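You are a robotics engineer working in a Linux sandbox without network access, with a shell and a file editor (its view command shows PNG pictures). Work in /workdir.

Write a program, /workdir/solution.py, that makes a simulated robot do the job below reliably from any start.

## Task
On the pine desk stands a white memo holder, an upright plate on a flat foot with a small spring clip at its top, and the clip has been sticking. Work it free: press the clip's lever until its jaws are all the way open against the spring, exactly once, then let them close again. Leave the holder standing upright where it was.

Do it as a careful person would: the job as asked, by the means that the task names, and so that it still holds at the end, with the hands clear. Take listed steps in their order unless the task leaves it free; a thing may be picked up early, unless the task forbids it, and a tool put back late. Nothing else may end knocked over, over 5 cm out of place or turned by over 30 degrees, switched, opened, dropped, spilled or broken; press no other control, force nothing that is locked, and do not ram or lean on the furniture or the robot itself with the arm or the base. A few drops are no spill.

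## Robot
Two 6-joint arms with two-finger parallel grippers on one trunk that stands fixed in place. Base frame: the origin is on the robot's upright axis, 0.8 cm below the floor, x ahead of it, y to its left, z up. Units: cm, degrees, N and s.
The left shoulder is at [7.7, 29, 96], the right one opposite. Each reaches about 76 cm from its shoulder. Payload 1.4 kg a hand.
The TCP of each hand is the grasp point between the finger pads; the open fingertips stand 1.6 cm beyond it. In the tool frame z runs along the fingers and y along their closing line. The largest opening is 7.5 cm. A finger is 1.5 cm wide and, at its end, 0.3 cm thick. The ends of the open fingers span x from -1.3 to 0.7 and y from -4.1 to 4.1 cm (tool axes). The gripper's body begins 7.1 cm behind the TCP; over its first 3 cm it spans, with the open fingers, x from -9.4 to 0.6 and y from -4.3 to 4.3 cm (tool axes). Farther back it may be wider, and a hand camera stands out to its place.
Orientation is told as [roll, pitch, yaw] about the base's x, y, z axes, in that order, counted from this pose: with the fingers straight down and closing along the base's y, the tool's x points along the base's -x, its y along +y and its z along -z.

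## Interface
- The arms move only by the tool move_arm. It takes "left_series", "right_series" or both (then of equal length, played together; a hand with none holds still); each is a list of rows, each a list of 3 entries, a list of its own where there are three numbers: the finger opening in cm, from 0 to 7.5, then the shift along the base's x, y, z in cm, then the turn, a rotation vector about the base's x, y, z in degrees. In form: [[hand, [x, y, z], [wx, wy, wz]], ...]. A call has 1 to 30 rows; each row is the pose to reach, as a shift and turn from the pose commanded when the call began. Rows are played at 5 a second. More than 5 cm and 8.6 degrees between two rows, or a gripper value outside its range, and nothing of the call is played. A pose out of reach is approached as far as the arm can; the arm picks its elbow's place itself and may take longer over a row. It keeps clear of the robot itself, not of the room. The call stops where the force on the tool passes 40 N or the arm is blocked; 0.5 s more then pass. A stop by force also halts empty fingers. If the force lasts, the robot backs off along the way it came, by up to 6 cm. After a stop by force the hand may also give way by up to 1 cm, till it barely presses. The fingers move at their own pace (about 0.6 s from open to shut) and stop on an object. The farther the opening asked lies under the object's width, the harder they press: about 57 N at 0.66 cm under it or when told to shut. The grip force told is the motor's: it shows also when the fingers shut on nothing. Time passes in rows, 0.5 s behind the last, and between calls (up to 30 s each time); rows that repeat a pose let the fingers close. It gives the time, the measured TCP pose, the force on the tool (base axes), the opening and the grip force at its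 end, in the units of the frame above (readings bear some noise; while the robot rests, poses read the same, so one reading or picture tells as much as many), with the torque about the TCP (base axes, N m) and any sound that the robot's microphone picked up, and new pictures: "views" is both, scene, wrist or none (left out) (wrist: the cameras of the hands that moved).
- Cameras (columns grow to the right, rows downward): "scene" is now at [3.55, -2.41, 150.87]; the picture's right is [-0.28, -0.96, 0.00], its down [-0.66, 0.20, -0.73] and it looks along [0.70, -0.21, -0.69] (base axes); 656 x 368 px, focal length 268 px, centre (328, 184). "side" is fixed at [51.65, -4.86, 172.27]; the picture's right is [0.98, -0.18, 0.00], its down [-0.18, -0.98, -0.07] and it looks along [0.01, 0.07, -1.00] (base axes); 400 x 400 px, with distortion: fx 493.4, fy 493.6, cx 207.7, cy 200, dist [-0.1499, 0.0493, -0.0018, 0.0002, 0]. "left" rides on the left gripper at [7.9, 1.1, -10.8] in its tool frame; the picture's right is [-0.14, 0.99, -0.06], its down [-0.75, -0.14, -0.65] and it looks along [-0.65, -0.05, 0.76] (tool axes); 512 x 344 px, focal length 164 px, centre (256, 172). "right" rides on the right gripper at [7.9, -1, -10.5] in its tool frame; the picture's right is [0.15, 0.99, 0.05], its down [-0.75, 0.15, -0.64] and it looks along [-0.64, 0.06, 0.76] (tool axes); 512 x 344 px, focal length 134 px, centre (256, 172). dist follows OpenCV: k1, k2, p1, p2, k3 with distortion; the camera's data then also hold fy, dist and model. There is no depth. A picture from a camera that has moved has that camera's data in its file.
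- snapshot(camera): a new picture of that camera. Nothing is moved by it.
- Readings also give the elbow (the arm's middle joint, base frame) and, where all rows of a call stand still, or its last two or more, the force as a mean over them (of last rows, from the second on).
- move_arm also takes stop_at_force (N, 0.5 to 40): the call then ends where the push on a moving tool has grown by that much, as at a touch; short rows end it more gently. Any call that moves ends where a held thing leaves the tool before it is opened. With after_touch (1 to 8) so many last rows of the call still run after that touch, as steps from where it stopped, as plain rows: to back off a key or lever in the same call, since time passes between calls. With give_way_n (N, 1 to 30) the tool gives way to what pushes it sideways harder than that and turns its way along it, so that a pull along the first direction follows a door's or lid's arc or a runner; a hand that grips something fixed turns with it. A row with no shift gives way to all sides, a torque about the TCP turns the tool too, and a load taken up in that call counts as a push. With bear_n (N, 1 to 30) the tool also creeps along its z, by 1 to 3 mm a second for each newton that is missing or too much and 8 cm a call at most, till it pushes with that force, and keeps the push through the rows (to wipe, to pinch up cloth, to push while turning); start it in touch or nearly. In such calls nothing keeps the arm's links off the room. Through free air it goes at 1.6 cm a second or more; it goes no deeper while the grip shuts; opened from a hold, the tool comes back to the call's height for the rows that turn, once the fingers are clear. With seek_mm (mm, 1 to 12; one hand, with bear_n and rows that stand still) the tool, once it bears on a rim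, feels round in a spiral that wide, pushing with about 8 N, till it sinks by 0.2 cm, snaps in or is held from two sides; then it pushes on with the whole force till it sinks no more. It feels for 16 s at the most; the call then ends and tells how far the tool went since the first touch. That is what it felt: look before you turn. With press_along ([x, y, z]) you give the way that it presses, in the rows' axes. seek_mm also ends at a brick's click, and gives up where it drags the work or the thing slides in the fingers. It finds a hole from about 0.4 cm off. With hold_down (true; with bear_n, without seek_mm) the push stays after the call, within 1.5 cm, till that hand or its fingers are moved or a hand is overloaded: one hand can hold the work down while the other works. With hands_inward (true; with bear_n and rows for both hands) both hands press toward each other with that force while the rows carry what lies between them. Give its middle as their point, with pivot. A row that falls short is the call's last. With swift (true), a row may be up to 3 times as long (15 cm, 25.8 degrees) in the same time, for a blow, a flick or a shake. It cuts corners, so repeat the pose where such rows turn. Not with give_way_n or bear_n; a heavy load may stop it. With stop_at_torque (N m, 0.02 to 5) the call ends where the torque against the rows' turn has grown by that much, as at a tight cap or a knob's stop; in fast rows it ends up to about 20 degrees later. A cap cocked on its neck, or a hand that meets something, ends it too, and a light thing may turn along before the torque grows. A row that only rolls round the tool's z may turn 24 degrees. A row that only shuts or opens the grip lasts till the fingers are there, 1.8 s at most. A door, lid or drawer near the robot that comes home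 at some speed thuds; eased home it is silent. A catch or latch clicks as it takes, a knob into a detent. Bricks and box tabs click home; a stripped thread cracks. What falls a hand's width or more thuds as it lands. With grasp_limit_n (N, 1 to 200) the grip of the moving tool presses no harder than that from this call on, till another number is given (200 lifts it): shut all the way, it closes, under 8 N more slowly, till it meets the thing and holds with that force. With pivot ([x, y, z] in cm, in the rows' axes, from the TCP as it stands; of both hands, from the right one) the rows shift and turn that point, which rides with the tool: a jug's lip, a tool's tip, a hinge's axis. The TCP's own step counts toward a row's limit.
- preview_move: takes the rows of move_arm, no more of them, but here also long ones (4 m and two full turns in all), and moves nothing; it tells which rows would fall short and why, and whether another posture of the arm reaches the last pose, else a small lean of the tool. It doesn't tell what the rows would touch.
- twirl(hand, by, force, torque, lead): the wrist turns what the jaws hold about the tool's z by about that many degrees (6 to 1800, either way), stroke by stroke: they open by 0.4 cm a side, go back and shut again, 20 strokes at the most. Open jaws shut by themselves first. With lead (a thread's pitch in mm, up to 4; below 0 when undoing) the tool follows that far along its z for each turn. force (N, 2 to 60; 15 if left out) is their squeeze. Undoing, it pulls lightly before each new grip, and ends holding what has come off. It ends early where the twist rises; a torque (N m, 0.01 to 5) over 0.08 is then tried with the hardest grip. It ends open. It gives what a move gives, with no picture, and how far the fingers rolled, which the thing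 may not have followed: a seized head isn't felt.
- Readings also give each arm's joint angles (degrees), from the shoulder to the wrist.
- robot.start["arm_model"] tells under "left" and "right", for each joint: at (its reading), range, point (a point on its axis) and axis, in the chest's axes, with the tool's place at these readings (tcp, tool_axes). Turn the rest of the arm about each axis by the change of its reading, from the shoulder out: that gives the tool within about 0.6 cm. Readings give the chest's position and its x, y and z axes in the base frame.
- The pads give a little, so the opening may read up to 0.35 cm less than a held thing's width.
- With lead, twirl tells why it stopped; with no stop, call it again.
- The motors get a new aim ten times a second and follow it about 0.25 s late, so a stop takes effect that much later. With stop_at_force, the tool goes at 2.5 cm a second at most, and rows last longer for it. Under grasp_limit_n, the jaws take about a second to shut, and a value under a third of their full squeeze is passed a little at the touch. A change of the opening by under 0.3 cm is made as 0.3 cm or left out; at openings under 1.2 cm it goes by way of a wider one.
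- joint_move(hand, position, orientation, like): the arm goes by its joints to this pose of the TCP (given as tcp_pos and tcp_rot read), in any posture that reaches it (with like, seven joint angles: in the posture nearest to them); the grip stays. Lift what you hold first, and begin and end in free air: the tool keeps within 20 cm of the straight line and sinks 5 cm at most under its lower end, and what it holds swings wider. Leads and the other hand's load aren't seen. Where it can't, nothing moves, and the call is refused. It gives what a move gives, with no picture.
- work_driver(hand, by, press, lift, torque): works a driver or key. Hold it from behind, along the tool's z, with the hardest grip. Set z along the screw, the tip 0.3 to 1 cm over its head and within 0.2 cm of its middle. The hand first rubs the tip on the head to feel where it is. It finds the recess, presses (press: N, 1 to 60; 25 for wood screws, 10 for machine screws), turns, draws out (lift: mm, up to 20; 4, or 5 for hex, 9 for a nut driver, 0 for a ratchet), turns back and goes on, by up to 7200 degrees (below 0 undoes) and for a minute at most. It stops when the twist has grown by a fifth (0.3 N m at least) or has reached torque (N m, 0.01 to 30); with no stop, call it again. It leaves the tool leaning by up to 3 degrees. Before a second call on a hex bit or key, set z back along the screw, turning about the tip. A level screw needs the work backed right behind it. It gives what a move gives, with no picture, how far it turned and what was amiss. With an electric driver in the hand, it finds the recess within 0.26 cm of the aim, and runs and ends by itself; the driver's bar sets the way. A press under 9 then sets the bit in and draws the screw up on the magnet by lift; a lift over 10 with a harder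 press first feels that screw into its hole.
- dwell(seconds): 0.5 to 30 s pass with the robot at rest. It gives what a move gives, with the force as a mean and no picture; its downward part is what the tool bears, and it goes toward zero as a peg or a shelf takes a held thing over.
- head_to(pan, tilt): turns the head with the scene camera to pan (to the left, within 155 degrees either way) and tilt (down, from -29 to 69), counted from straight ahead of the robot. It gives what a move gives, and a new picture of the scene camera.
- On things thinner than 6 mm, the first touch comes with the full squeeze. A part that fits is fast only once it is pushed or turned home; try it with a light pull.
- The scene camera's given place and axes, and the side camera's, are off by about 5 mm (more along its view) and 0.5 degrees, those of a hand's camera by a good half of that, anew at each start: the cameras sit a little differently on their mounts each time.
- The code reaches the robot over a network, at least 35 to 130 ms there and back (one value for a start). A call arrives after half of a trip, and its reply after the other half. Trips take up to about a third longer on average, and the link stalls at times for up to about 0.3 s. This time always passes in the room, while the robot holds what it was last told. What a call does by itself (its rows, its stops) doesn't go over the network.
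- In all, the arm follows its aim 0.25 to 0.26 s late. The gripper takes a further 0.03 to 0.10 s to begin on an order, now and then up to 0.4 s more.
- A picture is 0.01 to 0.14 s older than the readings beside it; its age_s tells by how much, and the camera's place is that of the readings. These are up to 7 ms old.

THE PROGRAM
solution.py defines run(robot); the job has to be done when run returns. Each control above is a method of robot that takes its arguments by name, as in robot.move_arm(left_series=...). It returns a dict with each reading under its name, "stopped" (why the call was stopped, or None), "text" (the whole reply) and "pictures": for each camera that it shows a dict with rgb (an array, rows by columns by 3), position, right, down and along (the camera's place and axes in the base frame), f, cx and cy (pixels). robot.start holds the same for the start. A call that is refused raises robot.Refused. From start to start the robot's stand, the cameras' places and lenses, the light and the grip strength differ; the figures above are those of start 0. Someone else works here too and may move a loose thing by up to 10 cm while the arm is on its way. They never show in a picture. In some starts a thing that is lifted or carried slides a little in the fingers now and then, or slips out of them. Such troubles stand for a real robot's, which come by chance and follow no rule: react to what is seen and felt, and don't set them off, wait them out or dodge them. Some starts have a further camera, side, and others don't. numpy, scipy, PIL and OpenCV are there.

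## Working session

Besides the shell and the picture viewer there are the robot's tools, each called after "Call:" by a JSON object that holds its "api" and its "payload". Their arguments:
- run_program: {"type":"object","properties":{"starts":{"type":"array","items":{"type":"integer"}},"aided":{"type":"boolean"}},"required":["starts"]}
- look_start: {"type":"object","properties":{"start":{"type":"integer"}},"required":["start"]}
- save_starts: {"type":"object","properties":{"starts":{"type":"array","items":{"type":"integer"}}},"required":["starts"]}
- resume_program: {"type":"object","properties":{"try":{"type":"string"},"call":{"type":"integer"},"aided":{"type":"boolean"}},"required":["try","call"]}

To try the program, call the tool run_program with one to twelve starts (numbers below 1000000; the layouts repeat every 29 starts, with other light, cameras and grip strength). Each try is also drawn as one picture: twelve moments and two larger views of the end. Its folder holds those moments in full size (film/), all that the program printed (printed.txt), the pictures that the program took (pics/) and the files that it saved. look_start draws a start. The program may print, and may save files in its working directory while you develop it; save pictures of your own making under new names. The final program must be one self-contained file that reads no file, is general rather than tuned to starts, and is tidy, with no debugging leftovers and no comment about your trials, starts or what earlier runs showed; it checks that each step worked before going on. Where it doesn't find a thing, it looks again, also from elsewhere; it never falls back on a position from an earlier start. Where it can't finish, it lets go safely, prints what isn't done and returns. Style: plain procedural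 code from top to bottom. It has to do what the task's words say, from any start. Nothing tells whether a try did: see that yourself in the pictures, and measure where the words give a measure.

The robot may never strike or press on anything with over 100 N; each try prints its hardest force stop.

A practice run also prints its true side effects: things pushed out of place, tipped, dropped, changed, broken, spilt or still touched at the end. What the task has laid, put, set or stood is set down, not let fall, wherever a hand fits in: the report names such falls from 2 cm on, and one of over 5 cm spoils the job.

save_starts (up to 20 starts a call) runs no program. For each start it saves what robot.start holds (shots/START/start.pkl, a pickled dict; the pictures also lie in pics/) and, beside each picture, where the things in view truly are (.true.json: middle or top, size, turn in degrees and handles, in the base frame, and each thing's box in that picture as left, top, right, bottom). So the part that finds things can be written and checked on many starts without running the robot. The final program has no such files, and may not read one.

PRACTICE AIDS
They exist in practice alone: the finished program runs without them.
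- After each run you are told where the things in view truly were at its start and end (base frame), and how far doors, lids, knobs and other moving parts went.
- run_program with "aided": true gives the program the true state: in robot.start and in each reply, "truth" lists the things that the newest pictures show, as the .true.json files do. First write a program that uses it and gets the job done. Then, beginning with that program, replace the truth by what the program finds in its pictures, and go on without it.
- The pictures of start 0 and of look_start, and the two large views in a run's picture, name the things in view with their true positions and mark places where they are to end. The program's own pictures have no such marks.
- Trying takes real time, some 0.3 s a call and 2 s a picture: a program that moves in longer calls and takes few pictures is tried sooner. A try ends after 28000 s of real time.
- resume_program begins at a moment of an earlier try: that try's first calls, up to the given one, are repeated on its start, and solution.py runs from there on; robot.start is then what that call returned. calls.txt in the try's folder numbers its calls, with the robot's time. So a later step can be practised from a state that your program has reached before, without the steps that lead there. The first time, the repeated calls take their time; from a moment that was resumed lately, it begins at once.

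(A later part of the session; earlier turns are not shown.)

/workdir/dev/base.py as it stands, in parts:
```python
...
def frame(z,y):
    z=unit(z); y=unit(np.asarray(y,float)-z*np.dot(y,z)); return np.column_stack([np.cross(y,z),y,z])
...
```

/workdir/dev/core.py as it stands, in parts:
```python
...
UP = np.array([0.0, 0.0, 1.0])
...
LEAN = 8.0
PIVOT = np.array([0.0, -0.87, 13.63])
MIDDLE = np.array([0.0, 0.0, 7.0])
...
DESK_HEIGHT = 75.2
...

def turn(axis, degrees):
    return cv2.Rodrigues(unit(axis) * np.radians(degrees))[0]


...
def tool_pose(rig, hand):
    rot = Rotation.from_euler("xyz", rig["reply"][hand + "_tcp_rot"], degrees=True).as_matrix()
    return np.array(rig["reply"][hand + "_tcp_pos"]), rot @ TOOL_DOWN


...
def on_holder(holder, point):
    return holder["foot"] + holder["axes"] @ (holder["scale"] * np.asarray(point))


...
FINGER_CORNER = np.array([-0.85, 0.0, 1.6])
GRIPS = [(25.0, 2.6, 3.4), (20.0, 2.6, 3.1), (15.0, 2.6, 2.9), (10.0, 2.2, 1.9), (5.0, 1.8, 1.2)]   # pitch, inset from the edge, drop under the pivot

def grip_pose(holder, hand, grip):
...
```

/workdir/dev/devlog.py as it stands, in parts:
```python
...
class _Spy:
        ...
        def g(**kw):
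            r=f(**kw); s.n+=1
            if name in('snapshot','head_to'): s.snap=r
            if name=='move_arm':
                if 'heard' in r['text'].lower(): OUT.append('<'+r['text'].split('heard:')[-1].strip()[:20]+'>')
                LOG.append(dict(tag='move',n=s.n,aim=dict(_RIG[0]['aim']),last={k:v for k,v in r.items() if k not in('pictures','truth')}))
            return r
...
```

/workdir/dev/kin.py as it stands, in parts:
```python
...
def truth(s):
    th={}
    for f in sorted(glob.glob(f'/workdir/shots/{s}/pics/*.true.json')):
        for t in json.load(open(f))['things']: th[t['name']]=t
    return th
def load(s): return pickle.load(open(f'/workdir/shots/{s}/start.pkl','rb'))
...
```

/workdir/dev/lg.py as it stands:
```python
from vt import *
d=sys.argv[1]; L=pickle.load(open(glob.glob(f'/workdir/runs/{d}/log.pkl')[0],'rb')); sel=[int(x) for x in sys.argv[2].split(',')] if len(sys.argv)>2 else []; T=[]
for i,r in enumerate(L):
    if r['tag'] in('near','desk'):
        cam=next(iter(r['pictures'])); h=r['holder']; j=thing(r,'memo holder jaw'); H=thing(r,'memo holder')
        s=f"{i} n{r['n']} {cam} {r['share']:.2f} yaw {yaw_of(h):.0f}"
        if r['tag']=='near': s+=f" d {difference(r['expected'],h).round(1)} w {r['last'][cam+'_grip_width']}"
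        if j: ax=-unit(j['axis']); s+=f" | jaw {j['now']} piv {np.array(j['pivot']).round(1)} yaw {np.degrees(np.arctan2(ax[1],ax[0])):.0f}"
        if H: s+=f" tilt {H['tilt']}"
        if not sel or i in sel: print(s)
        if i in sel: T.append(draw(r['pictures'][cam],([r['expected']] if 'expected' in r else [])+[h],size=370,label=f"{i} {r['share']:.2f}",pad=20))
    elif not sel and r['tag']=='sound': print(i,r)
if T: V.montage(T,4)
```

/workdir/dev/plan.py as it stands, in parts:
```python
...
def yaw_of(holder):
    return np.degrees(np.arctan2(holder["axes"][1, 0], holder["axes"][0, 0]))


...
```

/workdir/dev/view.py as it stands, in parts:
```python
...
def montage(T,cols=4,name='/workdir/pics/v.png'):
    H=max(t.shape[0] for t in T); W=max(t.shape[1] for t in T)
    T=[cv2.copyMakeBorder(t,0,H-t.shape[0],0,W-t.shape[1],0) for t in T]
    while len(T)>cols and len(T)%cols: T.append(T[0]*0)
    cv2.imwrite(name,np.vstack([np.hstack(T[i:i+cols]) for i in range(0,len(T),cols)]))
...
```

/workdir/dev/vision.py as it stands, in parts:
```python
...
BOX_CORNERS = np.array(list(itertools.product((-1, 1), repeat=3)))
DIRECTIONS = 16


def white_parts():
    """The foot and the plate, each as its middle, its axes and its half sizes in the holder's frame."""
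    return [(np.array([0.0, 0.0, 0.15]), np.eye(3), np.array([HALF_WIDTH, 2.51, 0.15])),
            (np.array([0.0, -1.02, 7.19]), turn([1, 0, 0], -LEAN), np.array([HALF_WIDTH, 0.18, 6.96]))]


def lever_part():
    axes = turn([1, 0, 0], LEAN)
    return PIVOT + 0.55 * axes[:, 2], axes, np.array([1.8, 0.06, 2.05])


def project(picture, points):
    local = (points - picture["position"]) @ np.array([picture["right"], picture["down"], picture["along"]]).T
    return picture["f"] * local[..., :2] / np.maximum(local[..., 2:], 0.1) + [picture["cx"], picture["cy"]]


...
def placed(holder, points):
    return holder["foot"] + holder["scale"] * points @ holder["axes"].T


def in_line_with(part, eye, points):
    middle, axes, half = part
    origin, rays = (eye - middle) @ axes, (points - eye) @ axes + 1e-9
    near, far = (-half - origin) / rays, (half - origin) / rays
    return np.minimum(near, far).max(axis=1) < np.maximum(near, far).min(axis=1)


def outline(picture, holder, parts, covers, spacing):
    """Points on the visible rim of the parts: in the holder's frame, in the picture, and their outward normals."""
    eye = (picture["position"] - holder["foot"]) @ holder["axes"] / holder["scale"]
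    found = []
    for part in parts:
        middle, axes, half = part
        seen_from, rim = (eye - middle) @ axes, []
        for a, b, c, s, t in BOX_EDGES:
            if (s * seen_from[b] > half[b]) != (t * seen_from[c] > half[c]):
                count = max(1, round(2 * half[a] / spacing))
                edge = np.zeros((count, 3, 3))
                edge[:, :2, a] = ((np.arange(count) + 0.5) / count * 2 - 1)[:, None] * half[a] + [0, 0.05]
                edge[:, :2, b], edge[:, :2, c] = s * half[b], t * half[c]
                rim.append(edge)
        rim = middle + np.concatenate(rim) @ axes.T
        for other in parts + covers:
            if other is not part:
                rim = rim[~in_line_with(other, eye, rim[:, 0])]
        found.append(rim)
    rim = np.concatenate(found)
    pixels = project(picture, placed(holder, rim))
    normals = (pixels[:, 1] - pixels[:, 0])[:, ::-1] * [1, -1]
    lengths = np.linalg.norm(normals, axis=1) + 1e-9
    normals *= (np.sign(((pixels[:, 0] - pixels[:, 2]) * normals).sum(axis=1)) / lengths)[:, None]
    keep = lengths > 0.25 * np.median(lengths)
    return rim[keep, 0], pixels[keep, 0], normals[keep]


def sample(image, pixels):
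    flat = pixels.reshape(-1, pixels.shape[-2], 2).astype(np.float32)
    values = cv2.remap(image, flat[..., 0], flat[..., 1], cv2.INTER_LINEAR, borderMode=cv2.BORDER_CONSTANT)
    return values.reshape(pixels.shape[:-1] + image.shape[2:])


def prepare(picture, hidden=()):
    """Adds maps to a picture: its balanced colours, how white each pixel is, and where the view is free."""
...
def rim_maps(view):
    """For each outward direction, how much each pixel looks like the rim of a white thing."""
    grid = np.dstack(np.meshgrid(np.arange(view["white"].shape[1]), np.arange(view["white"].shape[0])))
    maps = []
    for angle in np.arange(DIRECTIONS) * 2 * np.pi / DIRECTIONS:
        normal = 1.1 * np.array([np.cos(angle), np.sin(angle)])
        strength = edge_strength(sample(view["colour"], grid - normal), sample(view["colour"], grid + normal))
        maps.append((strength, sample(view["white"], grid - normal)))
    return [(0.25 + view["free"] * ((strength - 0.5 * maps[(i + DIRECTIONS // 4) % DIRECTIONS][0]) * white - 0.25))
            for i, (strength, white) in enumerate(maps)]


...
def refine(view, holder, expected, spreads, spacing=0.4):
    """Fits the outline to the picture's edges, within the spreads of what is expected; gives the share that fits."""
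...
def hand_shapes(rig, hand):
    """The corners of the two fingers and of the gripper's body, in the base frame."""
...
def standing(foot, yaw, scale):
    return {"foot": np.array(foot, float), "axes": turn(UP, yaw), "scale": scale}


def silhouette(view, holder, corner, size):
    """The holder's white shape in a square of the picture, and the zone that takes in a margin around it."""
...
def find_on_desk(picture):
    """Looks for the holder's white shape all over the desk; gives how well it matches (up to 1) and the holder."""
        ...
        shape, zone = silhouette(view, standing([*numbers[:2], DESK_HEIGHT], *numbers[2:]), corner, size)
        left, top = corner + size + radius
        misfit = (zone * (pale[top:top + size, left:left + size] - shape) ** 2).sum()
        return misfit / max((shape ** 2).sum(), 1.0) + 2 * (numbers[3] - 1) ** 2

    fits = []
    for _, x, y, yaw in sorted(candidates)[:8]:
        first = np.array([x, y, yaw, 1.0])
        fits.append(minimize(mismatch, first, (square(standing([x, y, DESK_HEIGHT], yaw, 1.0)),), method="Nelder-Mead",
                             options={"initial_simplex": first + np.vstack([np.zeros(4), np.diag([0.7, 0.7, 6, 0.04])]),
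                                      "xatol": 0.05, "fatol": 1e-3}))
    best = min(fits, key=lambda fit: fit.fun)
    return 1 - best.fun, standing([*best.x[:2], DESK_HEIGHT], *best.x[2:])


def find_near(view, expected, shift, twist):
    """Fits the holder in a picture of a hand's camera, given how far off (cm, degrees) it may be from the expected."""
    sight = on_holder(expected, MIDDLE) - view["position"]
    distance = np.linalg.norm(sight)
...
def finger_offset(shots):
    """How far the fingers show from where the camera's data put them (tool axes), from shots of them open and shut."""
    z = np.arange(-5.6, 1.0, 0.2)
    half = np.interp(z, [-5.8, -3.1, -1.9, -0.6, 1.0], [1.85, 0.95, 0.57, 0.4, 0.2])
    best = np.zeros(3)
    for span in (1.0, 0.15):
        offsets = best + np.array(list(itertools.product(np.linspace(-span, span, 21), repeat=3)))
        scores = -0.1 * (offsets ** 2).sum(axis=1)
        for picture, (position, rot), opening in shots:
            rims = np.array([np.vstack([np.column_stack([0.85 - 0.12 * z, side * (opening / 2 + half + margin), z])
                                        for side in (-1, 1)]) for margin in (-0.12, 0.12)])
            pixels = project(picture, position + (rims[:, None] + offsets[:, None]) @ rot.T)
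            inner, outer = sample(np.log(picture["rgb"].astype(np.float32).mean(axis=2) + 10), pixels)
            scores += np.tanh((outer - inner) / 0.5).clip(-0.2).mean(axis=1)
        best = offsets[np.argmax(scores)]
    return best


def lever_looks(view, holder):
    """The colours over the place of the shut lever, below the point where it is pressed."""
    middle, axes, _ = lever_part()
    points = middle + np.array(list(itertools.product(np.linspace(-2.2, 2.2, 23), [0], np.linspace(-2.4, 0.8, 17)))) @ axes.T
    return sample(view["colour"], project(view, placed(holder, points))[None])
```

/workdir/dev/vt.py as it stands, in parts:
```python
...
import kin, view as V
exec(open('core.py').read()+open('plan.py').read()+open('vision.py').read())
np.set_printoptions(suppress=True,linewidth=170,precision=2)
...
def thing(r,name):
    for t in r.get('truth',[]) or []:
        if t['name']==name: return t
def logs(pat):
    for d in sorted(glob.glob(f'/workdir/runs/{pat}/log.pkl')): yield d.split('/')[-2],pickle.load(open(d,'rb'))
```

View /workdir/pics/v.png

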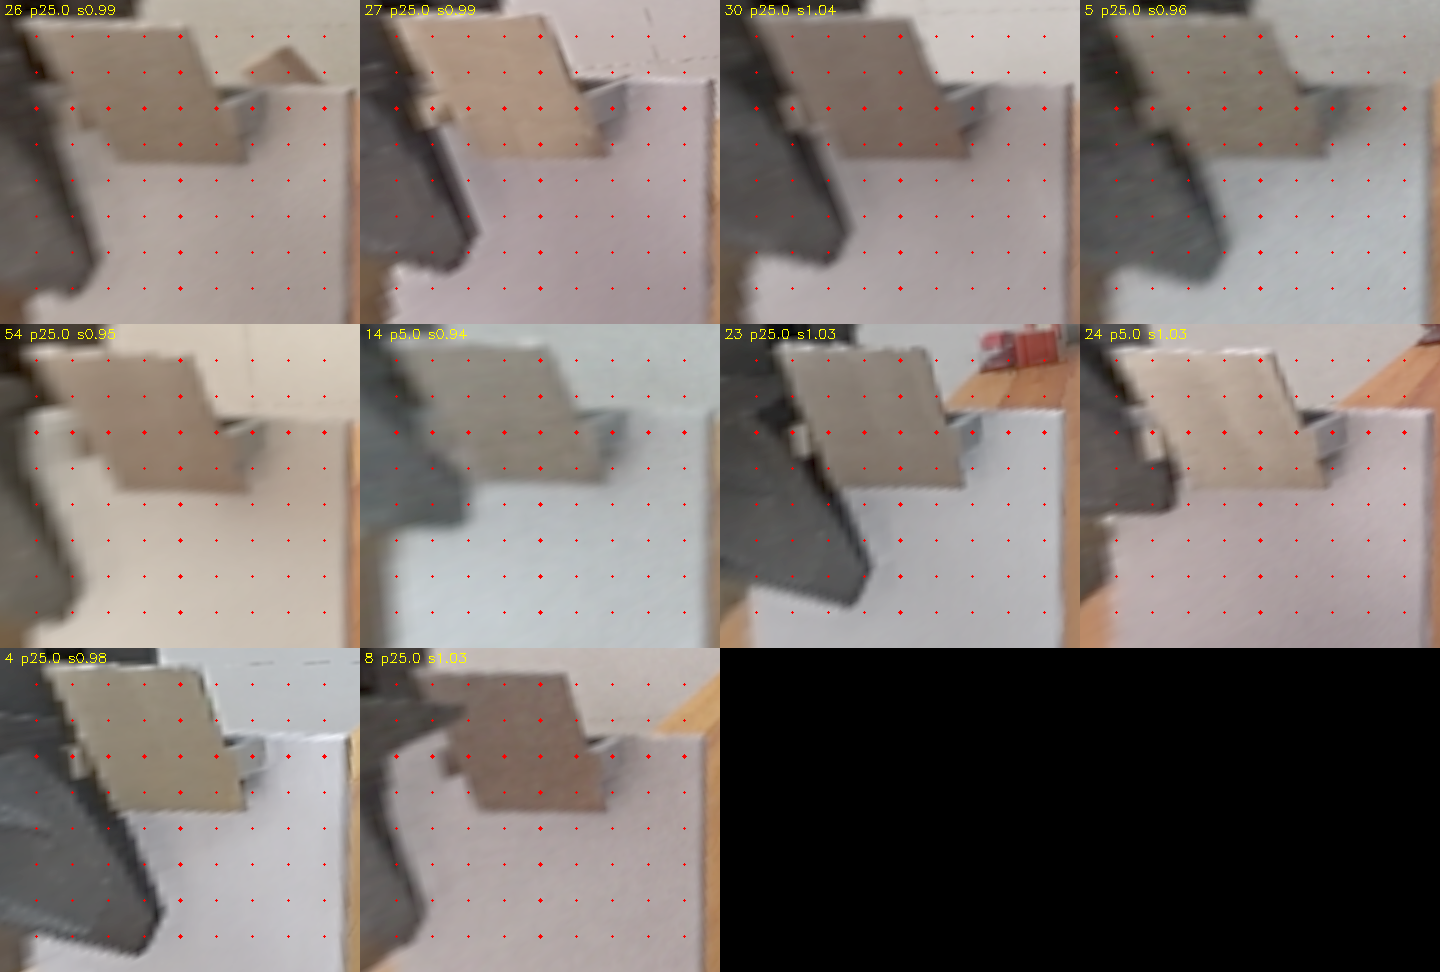

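```bash
cd /workdir/dev && cat > depth.py <<'E'
from vt import *
def pose(e,hand):
    return tool_pose({'reply':e['last']},hand)
rising=turn([1,0,0],-LEAN)@UP; behind=np.cross(rising,[1,0,0])
for pat in sys.argv[1:]:
  for name,L in logs(pat):
    E=[e for e in L if e['tag']=='near' and 'left' in e['pictures']]
    H=[thing(x,'memo holder') for x in L if thing(x,'memo holder')][0]; k=(H['size'][2]/14.1*14+H['size'][0]/8.5*8)/22
    sh=[i for i,e in enumerate(E) if e['last']['left_grip_width']<0.7]
    if not sh: continue
    i=sh[0]; use=[E[0],E[1],E[i-1],E[i],E[sh[1]]] if len(sh)>1 else [E[0],E[1],E[i]]
    off=finger_offset([(dict(e['pictures']['left'],position=np.array(e['pictures']['left']['position'])),pose(e,'left'),e['last']['left_grip_width']) for e in use])
    e=E[i]; h=e['holder']; p,R=pose(e,'left'); cam=np.array(e['pictures']['left']['position'])
    def corner(off,k):
        c=p+R@(FINGER_CORNER+off); c=cam+(c-cam)*h['scale']/k
        q=(c-h['foot'])@h['axes']/h['scale']-PIVOT; return np.array([q[0],q@rising,q@behind])
    # scale from pairs of views
    def eye(e): return (np.array(e['pictures']['left']['position'])-e['holder']['foot'])@e['holder']['axes']/e['holder']['scale']
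    def camp(e): return np.array(e['pictures']['left']['position'])-pose(e,'left')[1]@off
    ns=sorted(set(x['n'] for x in E[:i])); B=[max([x for x in E if x['n']==n],key=lambda x:x['share']) for n in ns[:3]]
    ks=[np.linalg.norm(camp(B[a])-camp(B[b]))/np.linalg.norm(eye(B[a])-eye(B[b]))/k for a,b in((0,1),(0,2),(1,2))]
    print(name,'k %.3f err %.3f'%(k,h['scale']/k),np.array(ks),'off',off,'raw',corner(0*off,h['scale']),'off',corner(off,h['scale']),'both',corner(off,k))
E
python depth.py '021*' '022*' '020*' '018*'
```

```text
021_start26 k 0.978 err 1.008 [0.98 1.03 1.16] off [-0.11  0.05  0.4 ] raw [-1.78 -3.87  0.79] off [-1.36 -3.94  0.83] both [-1.24 -3.91  0.82]
021_start27 k 0.973 err 1.019 [1.02 1.03 0.98] off [-0.04 -0.25  0.32] raw [-1.56 -3.36  1.03] off [-1.26 -3.45  0.77] both [-0.96 -3.39  0.76]
021_start30 k 1.031 err 1.004 [0.99 1.02 1.04] off [-0.4  -0.1   0.85] raw [-1.92 -3.28  0.87] off [-1.02 -3.27  0.77] both [-0.95 -3.26  0.76]
021_start5 k 0.929 err 1.031 [0.97 0.99 1.01] off [-0.86 -0.24  1.05] raw [-1.72 -3.97  1.13] off [-0.35 -3.62  0.87] both [ 0.19 -3.49  0.82]
021_start54 k 0.951 err 0.995 [1.   1.01 1.05] off [-0.07 -0.25  0.55] raw [-1.63 -3.75  1.08] off [-1.08 -3.93  0.8 ] both [-1.16 -3.95  0.81]
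022_start12 k 0.925 err 1.052 [1.07 1.09 1.08] off [-0.25  0.01  0.93] raw [-2.4  -1.32  1.21] off [-1.43 -1.14  1.28] both [-0.68 -0.71  1.26]
022_start14 k 0.925 err 1.012 [1.01 1.01 1.02] off [-0.33 -0.14  0.95] raw [-2.63 -1.39  0.98] off [-1.58 -1.15  0.82] both [-1.39 -1.05  0.81]
022_start23 k 0.995 err 1.033 [1.01 1.01 0.97] off [-0.5  -0.11  0.92] raw [-1.68 -3.68  0.96] off [-0.67 -3.61  0.83] both [-0.14 -3.5   0.79]
022_start24 k 1.031 err 0.996 [1.03 1.03 0.97] off [-0.62 -0.23  1.15] raw [-2.75 -1.04  1.05] off [-1.59 -0.54  0.82] both [-1.65 -0.57  0.82]
022_start4 k 0.929 err 1.054 [1.05 1.06 1.05] off [ 0.2  -0.53  1.06] raw [-1.4  -3.57  1.33] off [-0.5  -4.22  0.79] both [ 0.39 -4.06  0.74]
022_start8 k 1.053 err 0.980 [1.07 1.01 0.93] off [0.44 0.22 0.25] raw [-1.82 -3.57  0.59] off [-1.78 -4.06  0.8 ] both [-2.08 -4.11  0.82]
020_start0 k 0.943 err 1.013 [1.01 1.01 1.  ] off [-0.08 -0.17  0.45] raw [-1.63 -3.79  1.07] off [-1.17 -3.9   0.89] both [-0.96 -3.87  0.87]
020_start27 k 0.973 err 1.019 [1.01 1.02 1.02] off [-0.08 -0.25  0.36] raw [-1.87 -4.47  1.06] off [-1.51 -4.55  0.8 ] both [-1.2  -4.49  0.79]
020_start30 k 1.031 err 1.004 [0.99 1.01 1.01] off [-0.37 -0.08  0.83] raw [-1.54 -3.5   0.9 ] off [-0.67 -3.52  0.82] both [-0.6  -3.5   0.81]
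020_start43 k 0.925 err 1.008 [1.01 1.02 1.04] off [-0.31 -0.04  0.62] raw [-2.69 -1.76  0.87] off [-1.99 -1.5   0.82] both [-1.88 -1.44  0.82]
020_start5 k 0.929 err 1.031 [0.97 0.99 1.04] off [-0.85 -0.23  0.98] raw [-1.74 -3.91  1.07] off [-0.44 -3.54  0.83] both [ 0.09 -3.42  0.77]
018_start0 k 0.943 err 1.013 [1.01 1.01 0.99] off [-0.11 -0.18  0.52] raw [-1.49 -3.72  1.06] off [-0.95 -3.84  0.86] both [-0.74 -3.81  0.84]Traceback (most recent call last):
  File "/workdir/dev/depth.py", line 21, in <module>
    ks=[np.linalg.norm(camp(B[a])-camp(B[b]))/np.linalg.norm(eye(B[a])-eye(B[b]))/k for a,b in((0,1),(0,2),(1,2))]
                            ~^^^
IndexError: list index out of range
```

```bash
cd /workdir/dev && nproc && cat > sc.py <<'E'
from vt import *
from multiprocessing import Pool
import os
KS={}
for d in glob.glob('/workdir/shots/*'):
    n=int(os.path.basename(d)); th=kin.truth(n)
    if 'memo holder' in th: s=th['memo holder']['size']; KS[n]=(s[2]+s[0]+s[1])/(14.1+8.5+5.02)
def job(n):
    cv2.setNumThreads(1)
    st=kin.load(n); pic=st['pictures']['scene']; m,h=find_on_desk(pic); return n,m,h
if __name__=='__main__':
    with Pool(os.cpu_count()) as p: R=p.map(job,sorted(KS))
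    pickle.dump(R,open('desk.pkl','wb'))
    for n,m,h in R:
        H=kin.truth(n)['memo holder']
        print(n,n%29,'k %.3f est/k %.3f m %.2f desk %.1f yaw %.0f'%(KS[n],h['scale']/KS[n],m,H['middle'][2]-H['size'][2]/2,yaw_of(h)))
E
time python sc.py
```

```text
2Traceback (most recent call last):
  File "/workdir/dev/sc.py", line 16, in <module>
    print(n,n%29,'k %.3f est/k %.3f m %.2f desk %.1f yaw %.0f'%(KS[n],h['scale']/KS[n],m,H['middle'][2]-H['size'][2]/2,yaw_of(h)))
                                                                                         ~^^^^^^^^^^
KeyError: 'middle'

real	0m13.976s
user	0m27.287s
sys	0m0.139s
```

```bash
cd /workdir/dev && python - <<'E'
from sc import *
R=pickle.load(open('desk.pkl','rb'))
print(kin.truth(R[0][0])['memo holder'])
for n,m,h in R:
    H=kin.truth(n)['memo holder']; c=H.get('centre') or H.get('center') or H.get('position') or H.get('pos')
    print(n,n%29,'k %.3f est/k %.3f m %.2f desk %.1f yaw %.0f'%(KS[n],h['scale']/KS[n],m,c[2]-H['size'][2]/2 if c else 0,yaw_of(h)))
E
```

```text
{'name': 'memo holder', 'centre': [65.1, -0.3, 82.4], 'size': [8.0, 4.7, 13.3], 'yaw': -50.0, 'tilt': 0, 'foot_top_z': [75.8, 89.0], 'box': [250, 175, 302, 219]}
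0 0 k 0.941 est/k 1.033 m 0.87 desk 75.8 yaw -54
2 2 k 0.999 est/k 1.028 m 0.81 desk 75.0 yaw -63
3 3 k 0.938 est/k 1.020 m 0.97 desk 75.3 yaw -78
5 5 k 0.930 est/k 1.043 m 0.96 desk 75.5 yaw 12
6 6 k 1.021 est/k 1.009 m 0.91 desk 75.0 yaw -64
7 7 k 1.017 est/k 1.008 m 0.97 desk 75.4 yaw -30
8 8 k 1.054 est/k 0.984 m 0.98 desk 74.7 yaw -19
9 9 k 1.014 est/k 1.002 m 0.97 desk 74.9 yaw -77
11 11 k 0.963 est/k 0.983 m 0.96 desk 75.2 yaw 8
13 13 k 0.959 est/k 1.013 m 0.92 desk 75.8 yaw -41
15 15 k 1.057 est/k 0.976 m 0.96 desk 74.2 yaw -83
17 17 k 0.974 est/k 0.997 m 0.87 desk 74.8 yaw -99
18 18 k 1.072 est/k 0.990 m 0.95 desk 74.5 yaw -74
20 20 k 0.938 est/k 1.024 m 0.92 desk 75.0 yaw -68
22 22 k 1.043 est/k 1.003 m 0.88 desk 75.9 yaw 7
23 23 k 0.996 est/k 1.034 m 0.94 desk 74.5 yaw 10
29 0 k 0.941 est/k 0.999 m 0.96 desk 75.8 yaw -50
31 2 k 0.999 est/k 0.994 m 0.89 desk 75.0 yaw -60
32 3 k 0.938 est/k 1.009 m 0.95 desk 75.3 yaw -80
51 22 k 1.043 est/k 0.989 m 0.94 desk 75.9 yaw 2
54 25 k 0.952 est/k 0.994 m 0.97 desk 75.2 yaw -27
1001 15 k 1.057 est/k 0.995 m 0.97 desk 74.2 yaw -84
123456 3 k 0.938 est/k 1.027 m 0.95 desk 75.3 yaw -79
200001 17 k 0.974 est/k 0.990 m 0.96 desk 74.8 yaw -99
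```

```bash
cd /workdir/dev && cat > sc2.py <<'E'
from vt import *
from multiprocessing import Pool
import os
def kof(H): s=H['size']; return (s[2]+s[0]+s[1])/(14.1+8.5+5.02)
K={}; D=[]
for d in glob.glob('/workdir/shots/*'):
    n=int(os.path.basename(d)); th=kin.truth(n)
    if 'memo holder' in th: K[n%29]=kof(th['memo holder'])
    D.append((n,'shot',kin.load(n)['pictures']['scene']))
seen=set()
for name,L in logs('02*'):
    n=int(name.split('start')[1])
    for e in L:
        if thing(e,'memo holder'): K[n%29]=kof(thing(e,'memo holder')); break
    if n in seen: continue
    seen.add(n)
    D+=[(n,'log',e['pictures']['scene']) for e in L if e['tag']=='desk' and e['share']>0.85][:2]
D=[d for d in D if d[0]%29 in K]
def job(d):
    cv2.setNumThreads(1); return find_on_desk(d[2])
if __name__=='__main__':
    with Pool(2) as p: R=p.map(job,D)
    S=[(n,kind,pic,K[n%29],m,h) for (n,kind,pic),(m,h) in zip(D,R) if m>0.86]
    pickle.dump(S,open('desk.pkl','wb')); print(len(S),{k:round(v,3) for k,v in sorted(K.items())})
E
python sc2.py && cat > sc3.py <<'E'
from vt import *
S=pickle.load(open('desk.pkl','rb'))
def rep(n,e): e=np.array(e); print(n,'mean %.3f sd %.3f min %.3f max %.3f'%(e.mean(),e.std(),e.min(),e.max()))
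rep('now',[h['scale']/k for n,kind,pic,k,m,h in S])
def fit(pic,h,prior,gain):
    view,size,radius=prepare(pic),80,20; pale=np.pad(view['pale'],size+radius)
    corner=np.round(project(view,on_holder(h,MIDDLE))).astype(int)-size//2
    def mismatch(x):
        shape,zone=silhouette(view,standing([*x[:2],DESK_HEIGHT],*x[2:]),corner,size); l,t=corner+size+radius; w=pale[t:t+size,l:l+size]
        if gain:
            A=np.c_[shape.ravel(),np.ones(size*size)]; z=zone.ravel(); c=np.linalg.solve(A.T@(z[:,None]*A),A.T@(z*w.ravel())); w=(w-c[1])/c[0]
        return (zone*(w-shape)**2).sum()/max((shape**2).sum(),1)+prior*(x[3]-1)**2
    first=np.array([*h['foot'][:2],yaw_of(h),h['scale']])
    return minimize(mismatch,first,method='Nelder-Mead',options={"initial_simplex": first + np.vstack([np.zeros(4), np.diag([0.3, 0.3, 3, 0.03])]),"xatol": 0.01, "fatol": 1e-4}).x[3]
for prior,gain in((2,0),(0.5,0),(0,0),(0.5,1),(0,1)):
    rep((prior,gain),[fit(pic,h,prior,gain)/k for n,kind,pic,k,m,h in S])
for sp in (0.3,1.0):
  E=[]
  for n,kind,pic,k,m,h in S:
    v=prepare(pic); s,g=refine(v,h,h,np.array([4,4,4,sp,sp,5.]))
    E.append(g['scale']*(v['position'][2]-DESK_HEIGHT)/(v['position'][2]-g['foot'][2])/k)
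  rep('edges',E); print(np.array(E))
E
python sc3.py
```

```text
63 {0: 0.941, 1: 1.032, 2: 0.999, 3: 0.938, 4: 0.93, 5: 0.93, 6: 1.021, 7: 1.017, 8: 1.054, 9: 1.014, 11: 0.963, 12: 0.923, 13: 0.959, 14: 0.923, 15: 1.057, 17: 0.974, 18: 1.072, 20: 0.938, 22: 1.043, 23: 0.996, 24: 1.032, 25: 0.952, 26: 0.978, 27: 0.974}
now mean 1.010 sd 0.021 min 0.976 max 1.058
(2, 0) mean 1.010 sd 0.021 min 0.976 max 1.058
(0.5, 0) mean 1.009 sd 0.023 min 0.966 max 1.058
(0, 0) mean 1.007 sd 0.023 min 0.958 max 1.058
(0.5, 1) mean 1.007 sd 0.017 min 0.973 max 1.049
(0, 1) mean 1.006 sd 0.018 min 0.965 max 1.049
edges mean 1.010 sd 0.011 min 0.982 max 1.031
[1.01 1.03 1.   1.   1.   1.02 0.99 1.02 1.   1.02 1.01 1.   0.99 1.01 1.01 1.02 1.   0.99 1.01 1.02 1.01 1.   1.01 0.99 0.99 1.03 1.02 1.   1.01 1.01 1.01 0.98 1.01
 1.01 1.   1.03 1.03 1.02 1.03 1.01 1.01 1.   0.99 1.02 1.01 1.02 1.02 1.02 1.02 1.02 1.02 1.01 1.01 0.99 0.99 1.   1.   1.01 1.01 1.02 1.01 1.02 1.02]
edges mean 1.011 sd 0.011 min 0.983 max 1.031
[1.01 1.03 1.   1.   1.   1.02 1.   1.03 1.   1.02 1.01 1.   1.   1.01 1.01 1.02 1.   0.99 1.01 1.02 1.01 1.   1.02 0.99 0.99 1.03 1.02 1.   1.01 1.01 1.01 0.98 1.01
 1.01 1.01 1.03 1.03 1.03 1.03 1.01 1.01 1.   1.   1.01 1.01 1.02 1.02 1.02 1.02 1.02 1.02 1.01 1.01 0.99 0.99 1.01 1.01 1.01 1.01 1.02 1.01 1.02 1.02]
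```

```bash
cd /workdir/dev && python lg.py 022_start12 | cut -c1-150 | tail -22;  python lg.py 022_start4 | cut -c1-150 | tail -9
```

```text
33 n31 scene 0.97 yaw -72 | jaw -0.0 piv [70.4  3.  87.4] yaw -72
35 n33 left 0.91 yaw -73 d [ 3.  -2.7  2.6  1.7 -4.1 -0.9] w 7.49 | jaw -0.0 piv [70.4  3.  87.4] yaw -72 tilt 0
37 n35 left 0.82 yaw -71 d [-1.7 -0.6 -0.1  0.7 -2.3  2.2] w 7.49 | jaw -0.0 piv [70.4  3.  87.4] yaw -72 tilt 0
41 n39 left 0.80 yaw -71 d [ 0.3 -0.2  0.2 -0.3 -1.  -0.7] w 7.49 | jaw -0.0 piv [70.4  3.  87.4] yaw -72 tilt 0
56 n51 scene 0.97 yaw -72 | jaw -0.0 piv [70.3  2.9 87.4] yaw -71
58 n53 left 0.90 yaw -73 d [ 3.2 -2.9  2.3  1.4 -4.5 -0.6] w 7.49 | jaw -0.0 piv [70.3  2.9 87.4] yaw -71 tilt 0
60 n55 left 0.67 yaw -73 d [-2.1 -0.8 -0.5  0.4 -1.7 -0.4] w 7.49 | jaw -0.0 piv [70.3  2.9 87.4] yaw -71 tilt 0
61 n55 left 0.79 yaw -70 d [-1.9 -0.5 -0.2  0.8 -2.8  2.5] w 7.49 | jaw -0.0 piv [70.3  2.9 87.4] yaw -71 tilt 0
65 n59 left 0.85 yaw -71 d [ 0.5 -0.4  0.4 -0.8 -0.6 -0.8] w 7.49 | jaw -0.0 piv [70.3  2.9 87.4] yaw -71 tilt 0
69 n63 left 0.78 yaw -70 d [-0.4  0.1  0.  -0.4 -0.2  0.8] w 7.49 | jaw -0.0 piv [70.3  2.9 87.4] yaw -71 tilt 0
72 n66 left 0.82 yaw -70 d [-0.2  0.2 -0.1  0.1  0.2 -0.1] w 7.49 | jaw -0.0 piv [70.3  2.9 87.4] yaw -71 tilt 0
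87 n78 scene 0.97 yaw -71 | jaw -0.0 piv [70.4  3.  87.4] yaw -71
89 n80 left 0.89 yaw -73 d [ 3.2 -2.8  2.5  1.6 -4.  -1.1] w 7.49 | jaw -0.0 piv [70.4  3.  87.4] yaw -71 tilt 0
91 n82 left 0.97 yaw -70 d [-1.9 -0.7 -0.6  0.7 -2.4  2.4] w 7.49 | jaw -0.0 piv [70.4  3.  87.4] yaw -71 tilt 0
94 n85 left 0.61 yaw -74 d [-0.3 -0.2  0.   0.1 -0.6 -4.3] w 7.49 | jaw -0.0 piv [70.4  3.  87.4] yaw -71 tilt 0
95 n85 left 0.48 yaw -71 d [-0.1 -0.  -0.2  0.4 -1.2 -0.7] w 7.49 | jaw -0.0 piv [70.4  3.  87.4] yaw -71 tilt 0
98 n88 left 0.27 yaw -74 d [-0.5 -0.1 -0.  -0.4  2.5  0.6] w 0.47 | jaw -0.0 piv [70.7  3.  87.6] yaw -67 tilt 4
99 n88 left 0.27 yaw -73 d [-0.4 -0.1  0.1 -0.5  2.6  1.7] w 0.47 | jaw -0.0 piv [70.7  3.  87.6] yaw -67 tilt 4
100 n89 left 0.27 yaw -74 d [-0.5 -0.1 -0.  -0.5  2.7  0.7] w 0.47 | jaw -0.0 piv [70.7  3.  87.6] yaw -67 tilt 4
101 n89 left 0.27 yaw -73 d [-0.4 -0.1  0.1 -0.4  2.7  1.4] w 0.47 | jaw -0.0 piv [70.7  3.  87.6] yaw -67 tilt 4
106 n94 left 0.77 yaw -69 d [ 0.  -0.2  0.7 -2.  -1.   5.6] w 7.49 | jaw -0.0 piv [70.2  2.8 87.4] yaw -70 tilt 0
110 n97 scene 0.97 yaw -70 | jaw -0.0 piv [70.2  2.8 87.4] yaw -70
58 n56 right 0.88 yaw -54 d [ 0.  -0.2  0.  -0.2 -0.   0.3] w 0.0 | jaw 9.1 piv [68.4 11.9 86.9] yaw -52 tilt 4
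61 n59 right 0.77 yaw -54 d [-0.3 -0.6 -0.2  0.   0.4  0.3] w 0.0 | jaw 25.0 piv [68.2 11.3 86.8] yaw -52 tilt 3
68 n66 left 0.69 yaw -60 d [-0.2 -0.1  0.   1.3 -1.1 -3.6] w 0.3 | jaw 16.8 piv [66.8 10.6 86.8] yaw -59 tilt 4
69 n66 left 0.89 yaw -57 d [ 0.   0.   0.   1.1 -0.6 -0.4] w 0.3 | jaw 16.8 piv [66.8 10.6 86.8] yaw -59 tilt 4
72 n69 left 0.89 yaw 17 d [ 0.1  0.1 -0.  -0.2  0.1 -0.3] w 0.3 | jaw 15.6 piv [68.6 10.2 86.8] yaw 16 tilt 1
74 n71 left 0.92 yaw 19 d [ 0.1 -0.  -0.   0.2  0.2  0. ] w 0.3 | jaw 15.4 piv [69.3 10.1 86.8] yaw 18 tilt 0
76 n73 left 0.92 yaw 21 d [ 0.1 -0.   0.  -0.   0.  -0.1] w 0.3 | jaw 15.4 piv [69.4 10.2 86.8] yaw 20 tilt 0
81 n78 left 0.73 yaw 21 d [0.2 0.1 0.2 0.2 0.  0.3] w 7.51 | jaw -0.0 piv [69.5 10.1 86.8] yaw 20 tilt 0
85 n81 scene 0.94 yaw 21 | jaw -0.0 piv [69.5 10.1 86.8] yaw 20 tilt 0
```

```bash
cd /workdir/dev && python lg.py 022_start12 37,41,72,91,94,95,98,106 | cut -c1-50
```

```text
37 n35 left 0.82 yaw -71 d [-1.7 -0.6 -0.1  0.7 -2
41 n39 left 0.80 yaw -71 d [ 0.3 -0.2  0.2 -0.3 -1
72 n66 left 0.82 yaw -70 d [-0.2  0.2 -0.1  0.1  0
91 n82 left 0.97 yaw -70 d [-1.9 -0.7 -0.6  0.7 -2
94 n85 left 0.61 yaw -74 d [-0.3 -0.2  0.   0.1 -0
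95 n85 left 0.48 yaw -71 d [-0.1 -0.  -0.2  0.4 -1
98 n88 left 0.27 yaw -74 d [-0.5 -0.1 -0.  -0.4  2
106 n94 left 0.77 yaw -69 d [ 0.  -0.2  0.7 -2.  -
```

View /workdir/pics/v.png

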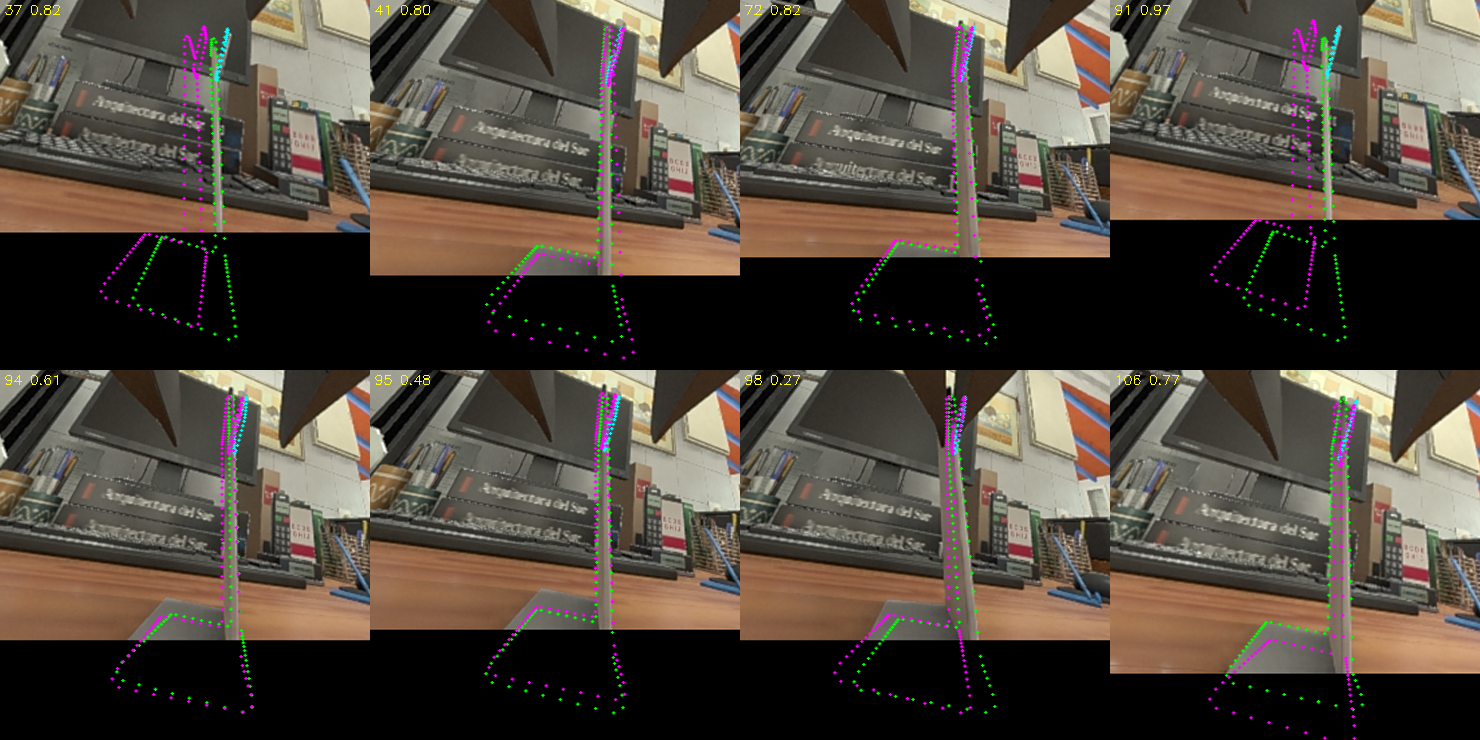

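```bash
cd /workdir/dev && mkdir -p old && cp core.py plan.py vision.py main.py devlog.py old/ && python - <<'E'
import re
v=open('vision.py').read()
v=v.replace('''    best = min(fits, key=lambda fit: fit.fun)
    return 1 - best.fun, standing([*best.x[:2], DESK_HEIGHT], *best.x[2:])
''','''    best = min(fits, key=lambda fit: fit.fun)
    rough = standing([*best.x[:2], DESK_HEIGHT], *best.x[2:])
    _, fine = refine(view, rough, rough, np.array([4, 4, 4, 0.3, 0.3, 5]))
    stretch = (DESK_HEIGHT - view["position"][2]) / (fine["foot"] - view["position"])[2]
    foot = view["position"] + stretch * (fine["foot"] - view["position"])
    return 1 - best.fun, standing(foot, yaw_of(fine), stretch * fine["scale"] / GLARE)
''')
v=v.replace('''DIRECTIONS = 16
''','''DIRECTIONS = 16
GLARE = 1.008   # by this factor a white thing looks too large from afar
''')
v+='''

def grip_error(view, holder, hand, grip):
    """By how much the inset and the drop of the holding finger, a dark wedge on the plate, differ from the grip's."""
    middle, axes, half = white_parts()[1]
    spots = middle + grid(np.arange(-4.05, 4.1, 0.15), [-half[1]], np.arange(-1.0, 6.8, 0.15)) @ axes.T
    spots = placed(holder, spots[~in_line_with(lever_part(), seen_from(view, holder), spots)])
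    pixels = project(view, spots)[None]
    light = np.exp(sample(view["colour"], pixels)[0].mean(axis=1))
    dark = (0.68 - light / np.median(light)) * sample(view["free"], pixels)[0]

    def covered(error):
        position, rot = grip_pose(holder, hand, grip + error)
        x, _, z = ((spots - position) @ rot - FINGER_CORNER).T
        return dark[(z < 0) & (x > 0.8 * z) & (x < 1.25 - 0.12 * z)].sum()

    steps = np.arange(-2.0, 2.05, 0.1)
    return max(grid([0.0], steps, steps), key=covered)
'''
v=v.replace('''def in_line_with(''','''def seen_from(picture, holder):
    """The camera's place in the holder's frame."""
    return (picture["position"] - holder["foot"]) @ holder["axes"] / holder["scale"]


def in_line_with(''',1)
v=v.replace('''    eye = (picture["position"] - holder["foot"]) @ holder["axes"] / holder["scale"]
    found = []''','''    eye, found = seen_from(picture, holder), []''')
v=v.replace("seen_from, rim = (eye - middle) @ axes, []","origin, rim = (eye - middle) @ axes, []").replace("(s * seen_from[b] > half[b]) != (t * seen_from[c] > half[c])","(s * origin[b] > half[b]) != (t * origin[c] > half[c])")
v=v.replace("np.array(list(itertools.product(np.linspace(-2.2, 2.2, 23), [0], np.linspace(-2.4, 0.8, 17))))","grid(np.linspace(-2.2, 2.2, 23), [0], np.linspace(-2.4, 0.8, 17))")
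v=v.replace("np.array(list(itertools.product(np.linspace(-span, span, 21), repeat=3)))","grid(*[np.linspace(-span, span, 21)] * 3)")
v=v.replace('''    grid = np.dstack(''','''    pixels = np.dstack(''').replace("grid - normal","pixels - normal").replace("grid + normal","pixels + normal")
open('vision.py','w').write(v)
c=open('core.py').read()
c=c.replace('''def turn(axis''','''def grid(*values):
    return np.array(list(itertools.product(*values)))


def turn(axis''',1)
c=c.replace('''GRIPS = [(25.0, 2.6, 3.4), (20.0, 2.6, 3.1), (15.0, 2.6, 2.9), (10.0, 2.2, 1.9), (5.0, 1.8, 1.2)] ''','''GRIPS = np.array([(25, 2.3, 3.5), (20, 2.3, 3.2), (15, 2.3, 2.9), (10, 1.9, 1.9), (5, 1.6, 1.2)]) ''')
open('core.py','w').write(c)
E
cat > rect2.py <<'E'
from vt import *
T=[]
rising=turn([1,0,0],-LEAN)@UP; behind=np.cross(rising,[1,0,0]); o=PIVOT+0.58*behind; S=30
def rect(pic,h,label,hand,grip):
    u,v=np.meshgrid(np.arange(-5,5,1/S),np.arange(3,-6,-1/S))
    P=o+u[...,None]*np.array([1,0,0])+v[...,None]*rising
    im=sample(pic['rgb'],project(pic,placed(h,P)))[...,::-1]; im=(255*(im/255.)**0.6).astype('u1').copy()
    p,R=grip_pose(h,hand,grip); Q=p+(FINGER_CORNER+np.array([[-4,0,-5],[0,0,0],[1.25,0,0],[1.85,0,-5]]))@R.T
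    Q=(Q-h['foot'])@h['axes']/h['scale']-o
    cv2.polylines(im,[np.round(np.c_[(Q[:,0]+5)*S,(3-Q@rising)*S]).astype('i4')],False,(0,0,255),1)
    cv2.putText(im,label,(4,14),0,0.45,(0,255,255),1); return im
if __name__=='__main__':
 for pat in sys.argv[1:]:
  for name,L in logs(pat):
    k=[i for i,e in enumerate(L) if e['tag']=='trace' and e['a'][0]=='finger']
    if not k: continue
    plan=[e['a'] for e in L if e['tag']=='trace' and e['a'][0]=='plan'][0]; grip=GRIPS[list(GRIPS[:,0]).index(plan[2])]; R=[]
    for e in [e for e in L[k[-1]:] if e['tag']=='near'][:2][::-1]:
        cam=next(iter(e['pictures'])); view=prepare(e['pictures'][cam],hand_shapes({'reply':e['last']},cam)); t=time.time()
        err=grip_error(view,e['holder'],plan[1],grip); R.append((grip+err)[1:])
    print(name,plan[2],R,round(time.time()-t,2))
    T.append(rect(view,e['holder'],f"{name[9:]} {(grip+err).round(1)}",plan[1],grip+err))
 V.montage(T,5)
E
python rect2.py '020*' '021*' '022*'
```

```text
021_start26 25.0 [array([2.3, 3.9]), array([2.3, 3.9])] 0.18
021_start27 25.0 [array([2.6, 3.3]), array([2.7, 3.5])] 0.18
021_start30 25.0 [array([3. , 3.5]), array([3. , 3.5])] 0.18
021_start5 25.0 [array([3.6, 3.7]), array([3.6, 3.7])] 0.18
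021_start54 25.0 [array([1.7, 3.9]), array([1.7, 3.8])] 0.18
022_start14 5.0 [array([2.6, 1.2]), array([2.6, 1.2])] 0.17
022_start23 25.0 [array([3.7, 4. ]), array([3.7, 4. ])] 0.18
022_start24 5.0 [array([2., 1.]), array([2., 1.])] 0.18
022_start4 25.0 [array([4. , 4.4]), array([3.9, 4.5])] 0.17
022_start8 25.0 [array([1.2, 4.3]), array([1.2, 4.2])] 0.18
```

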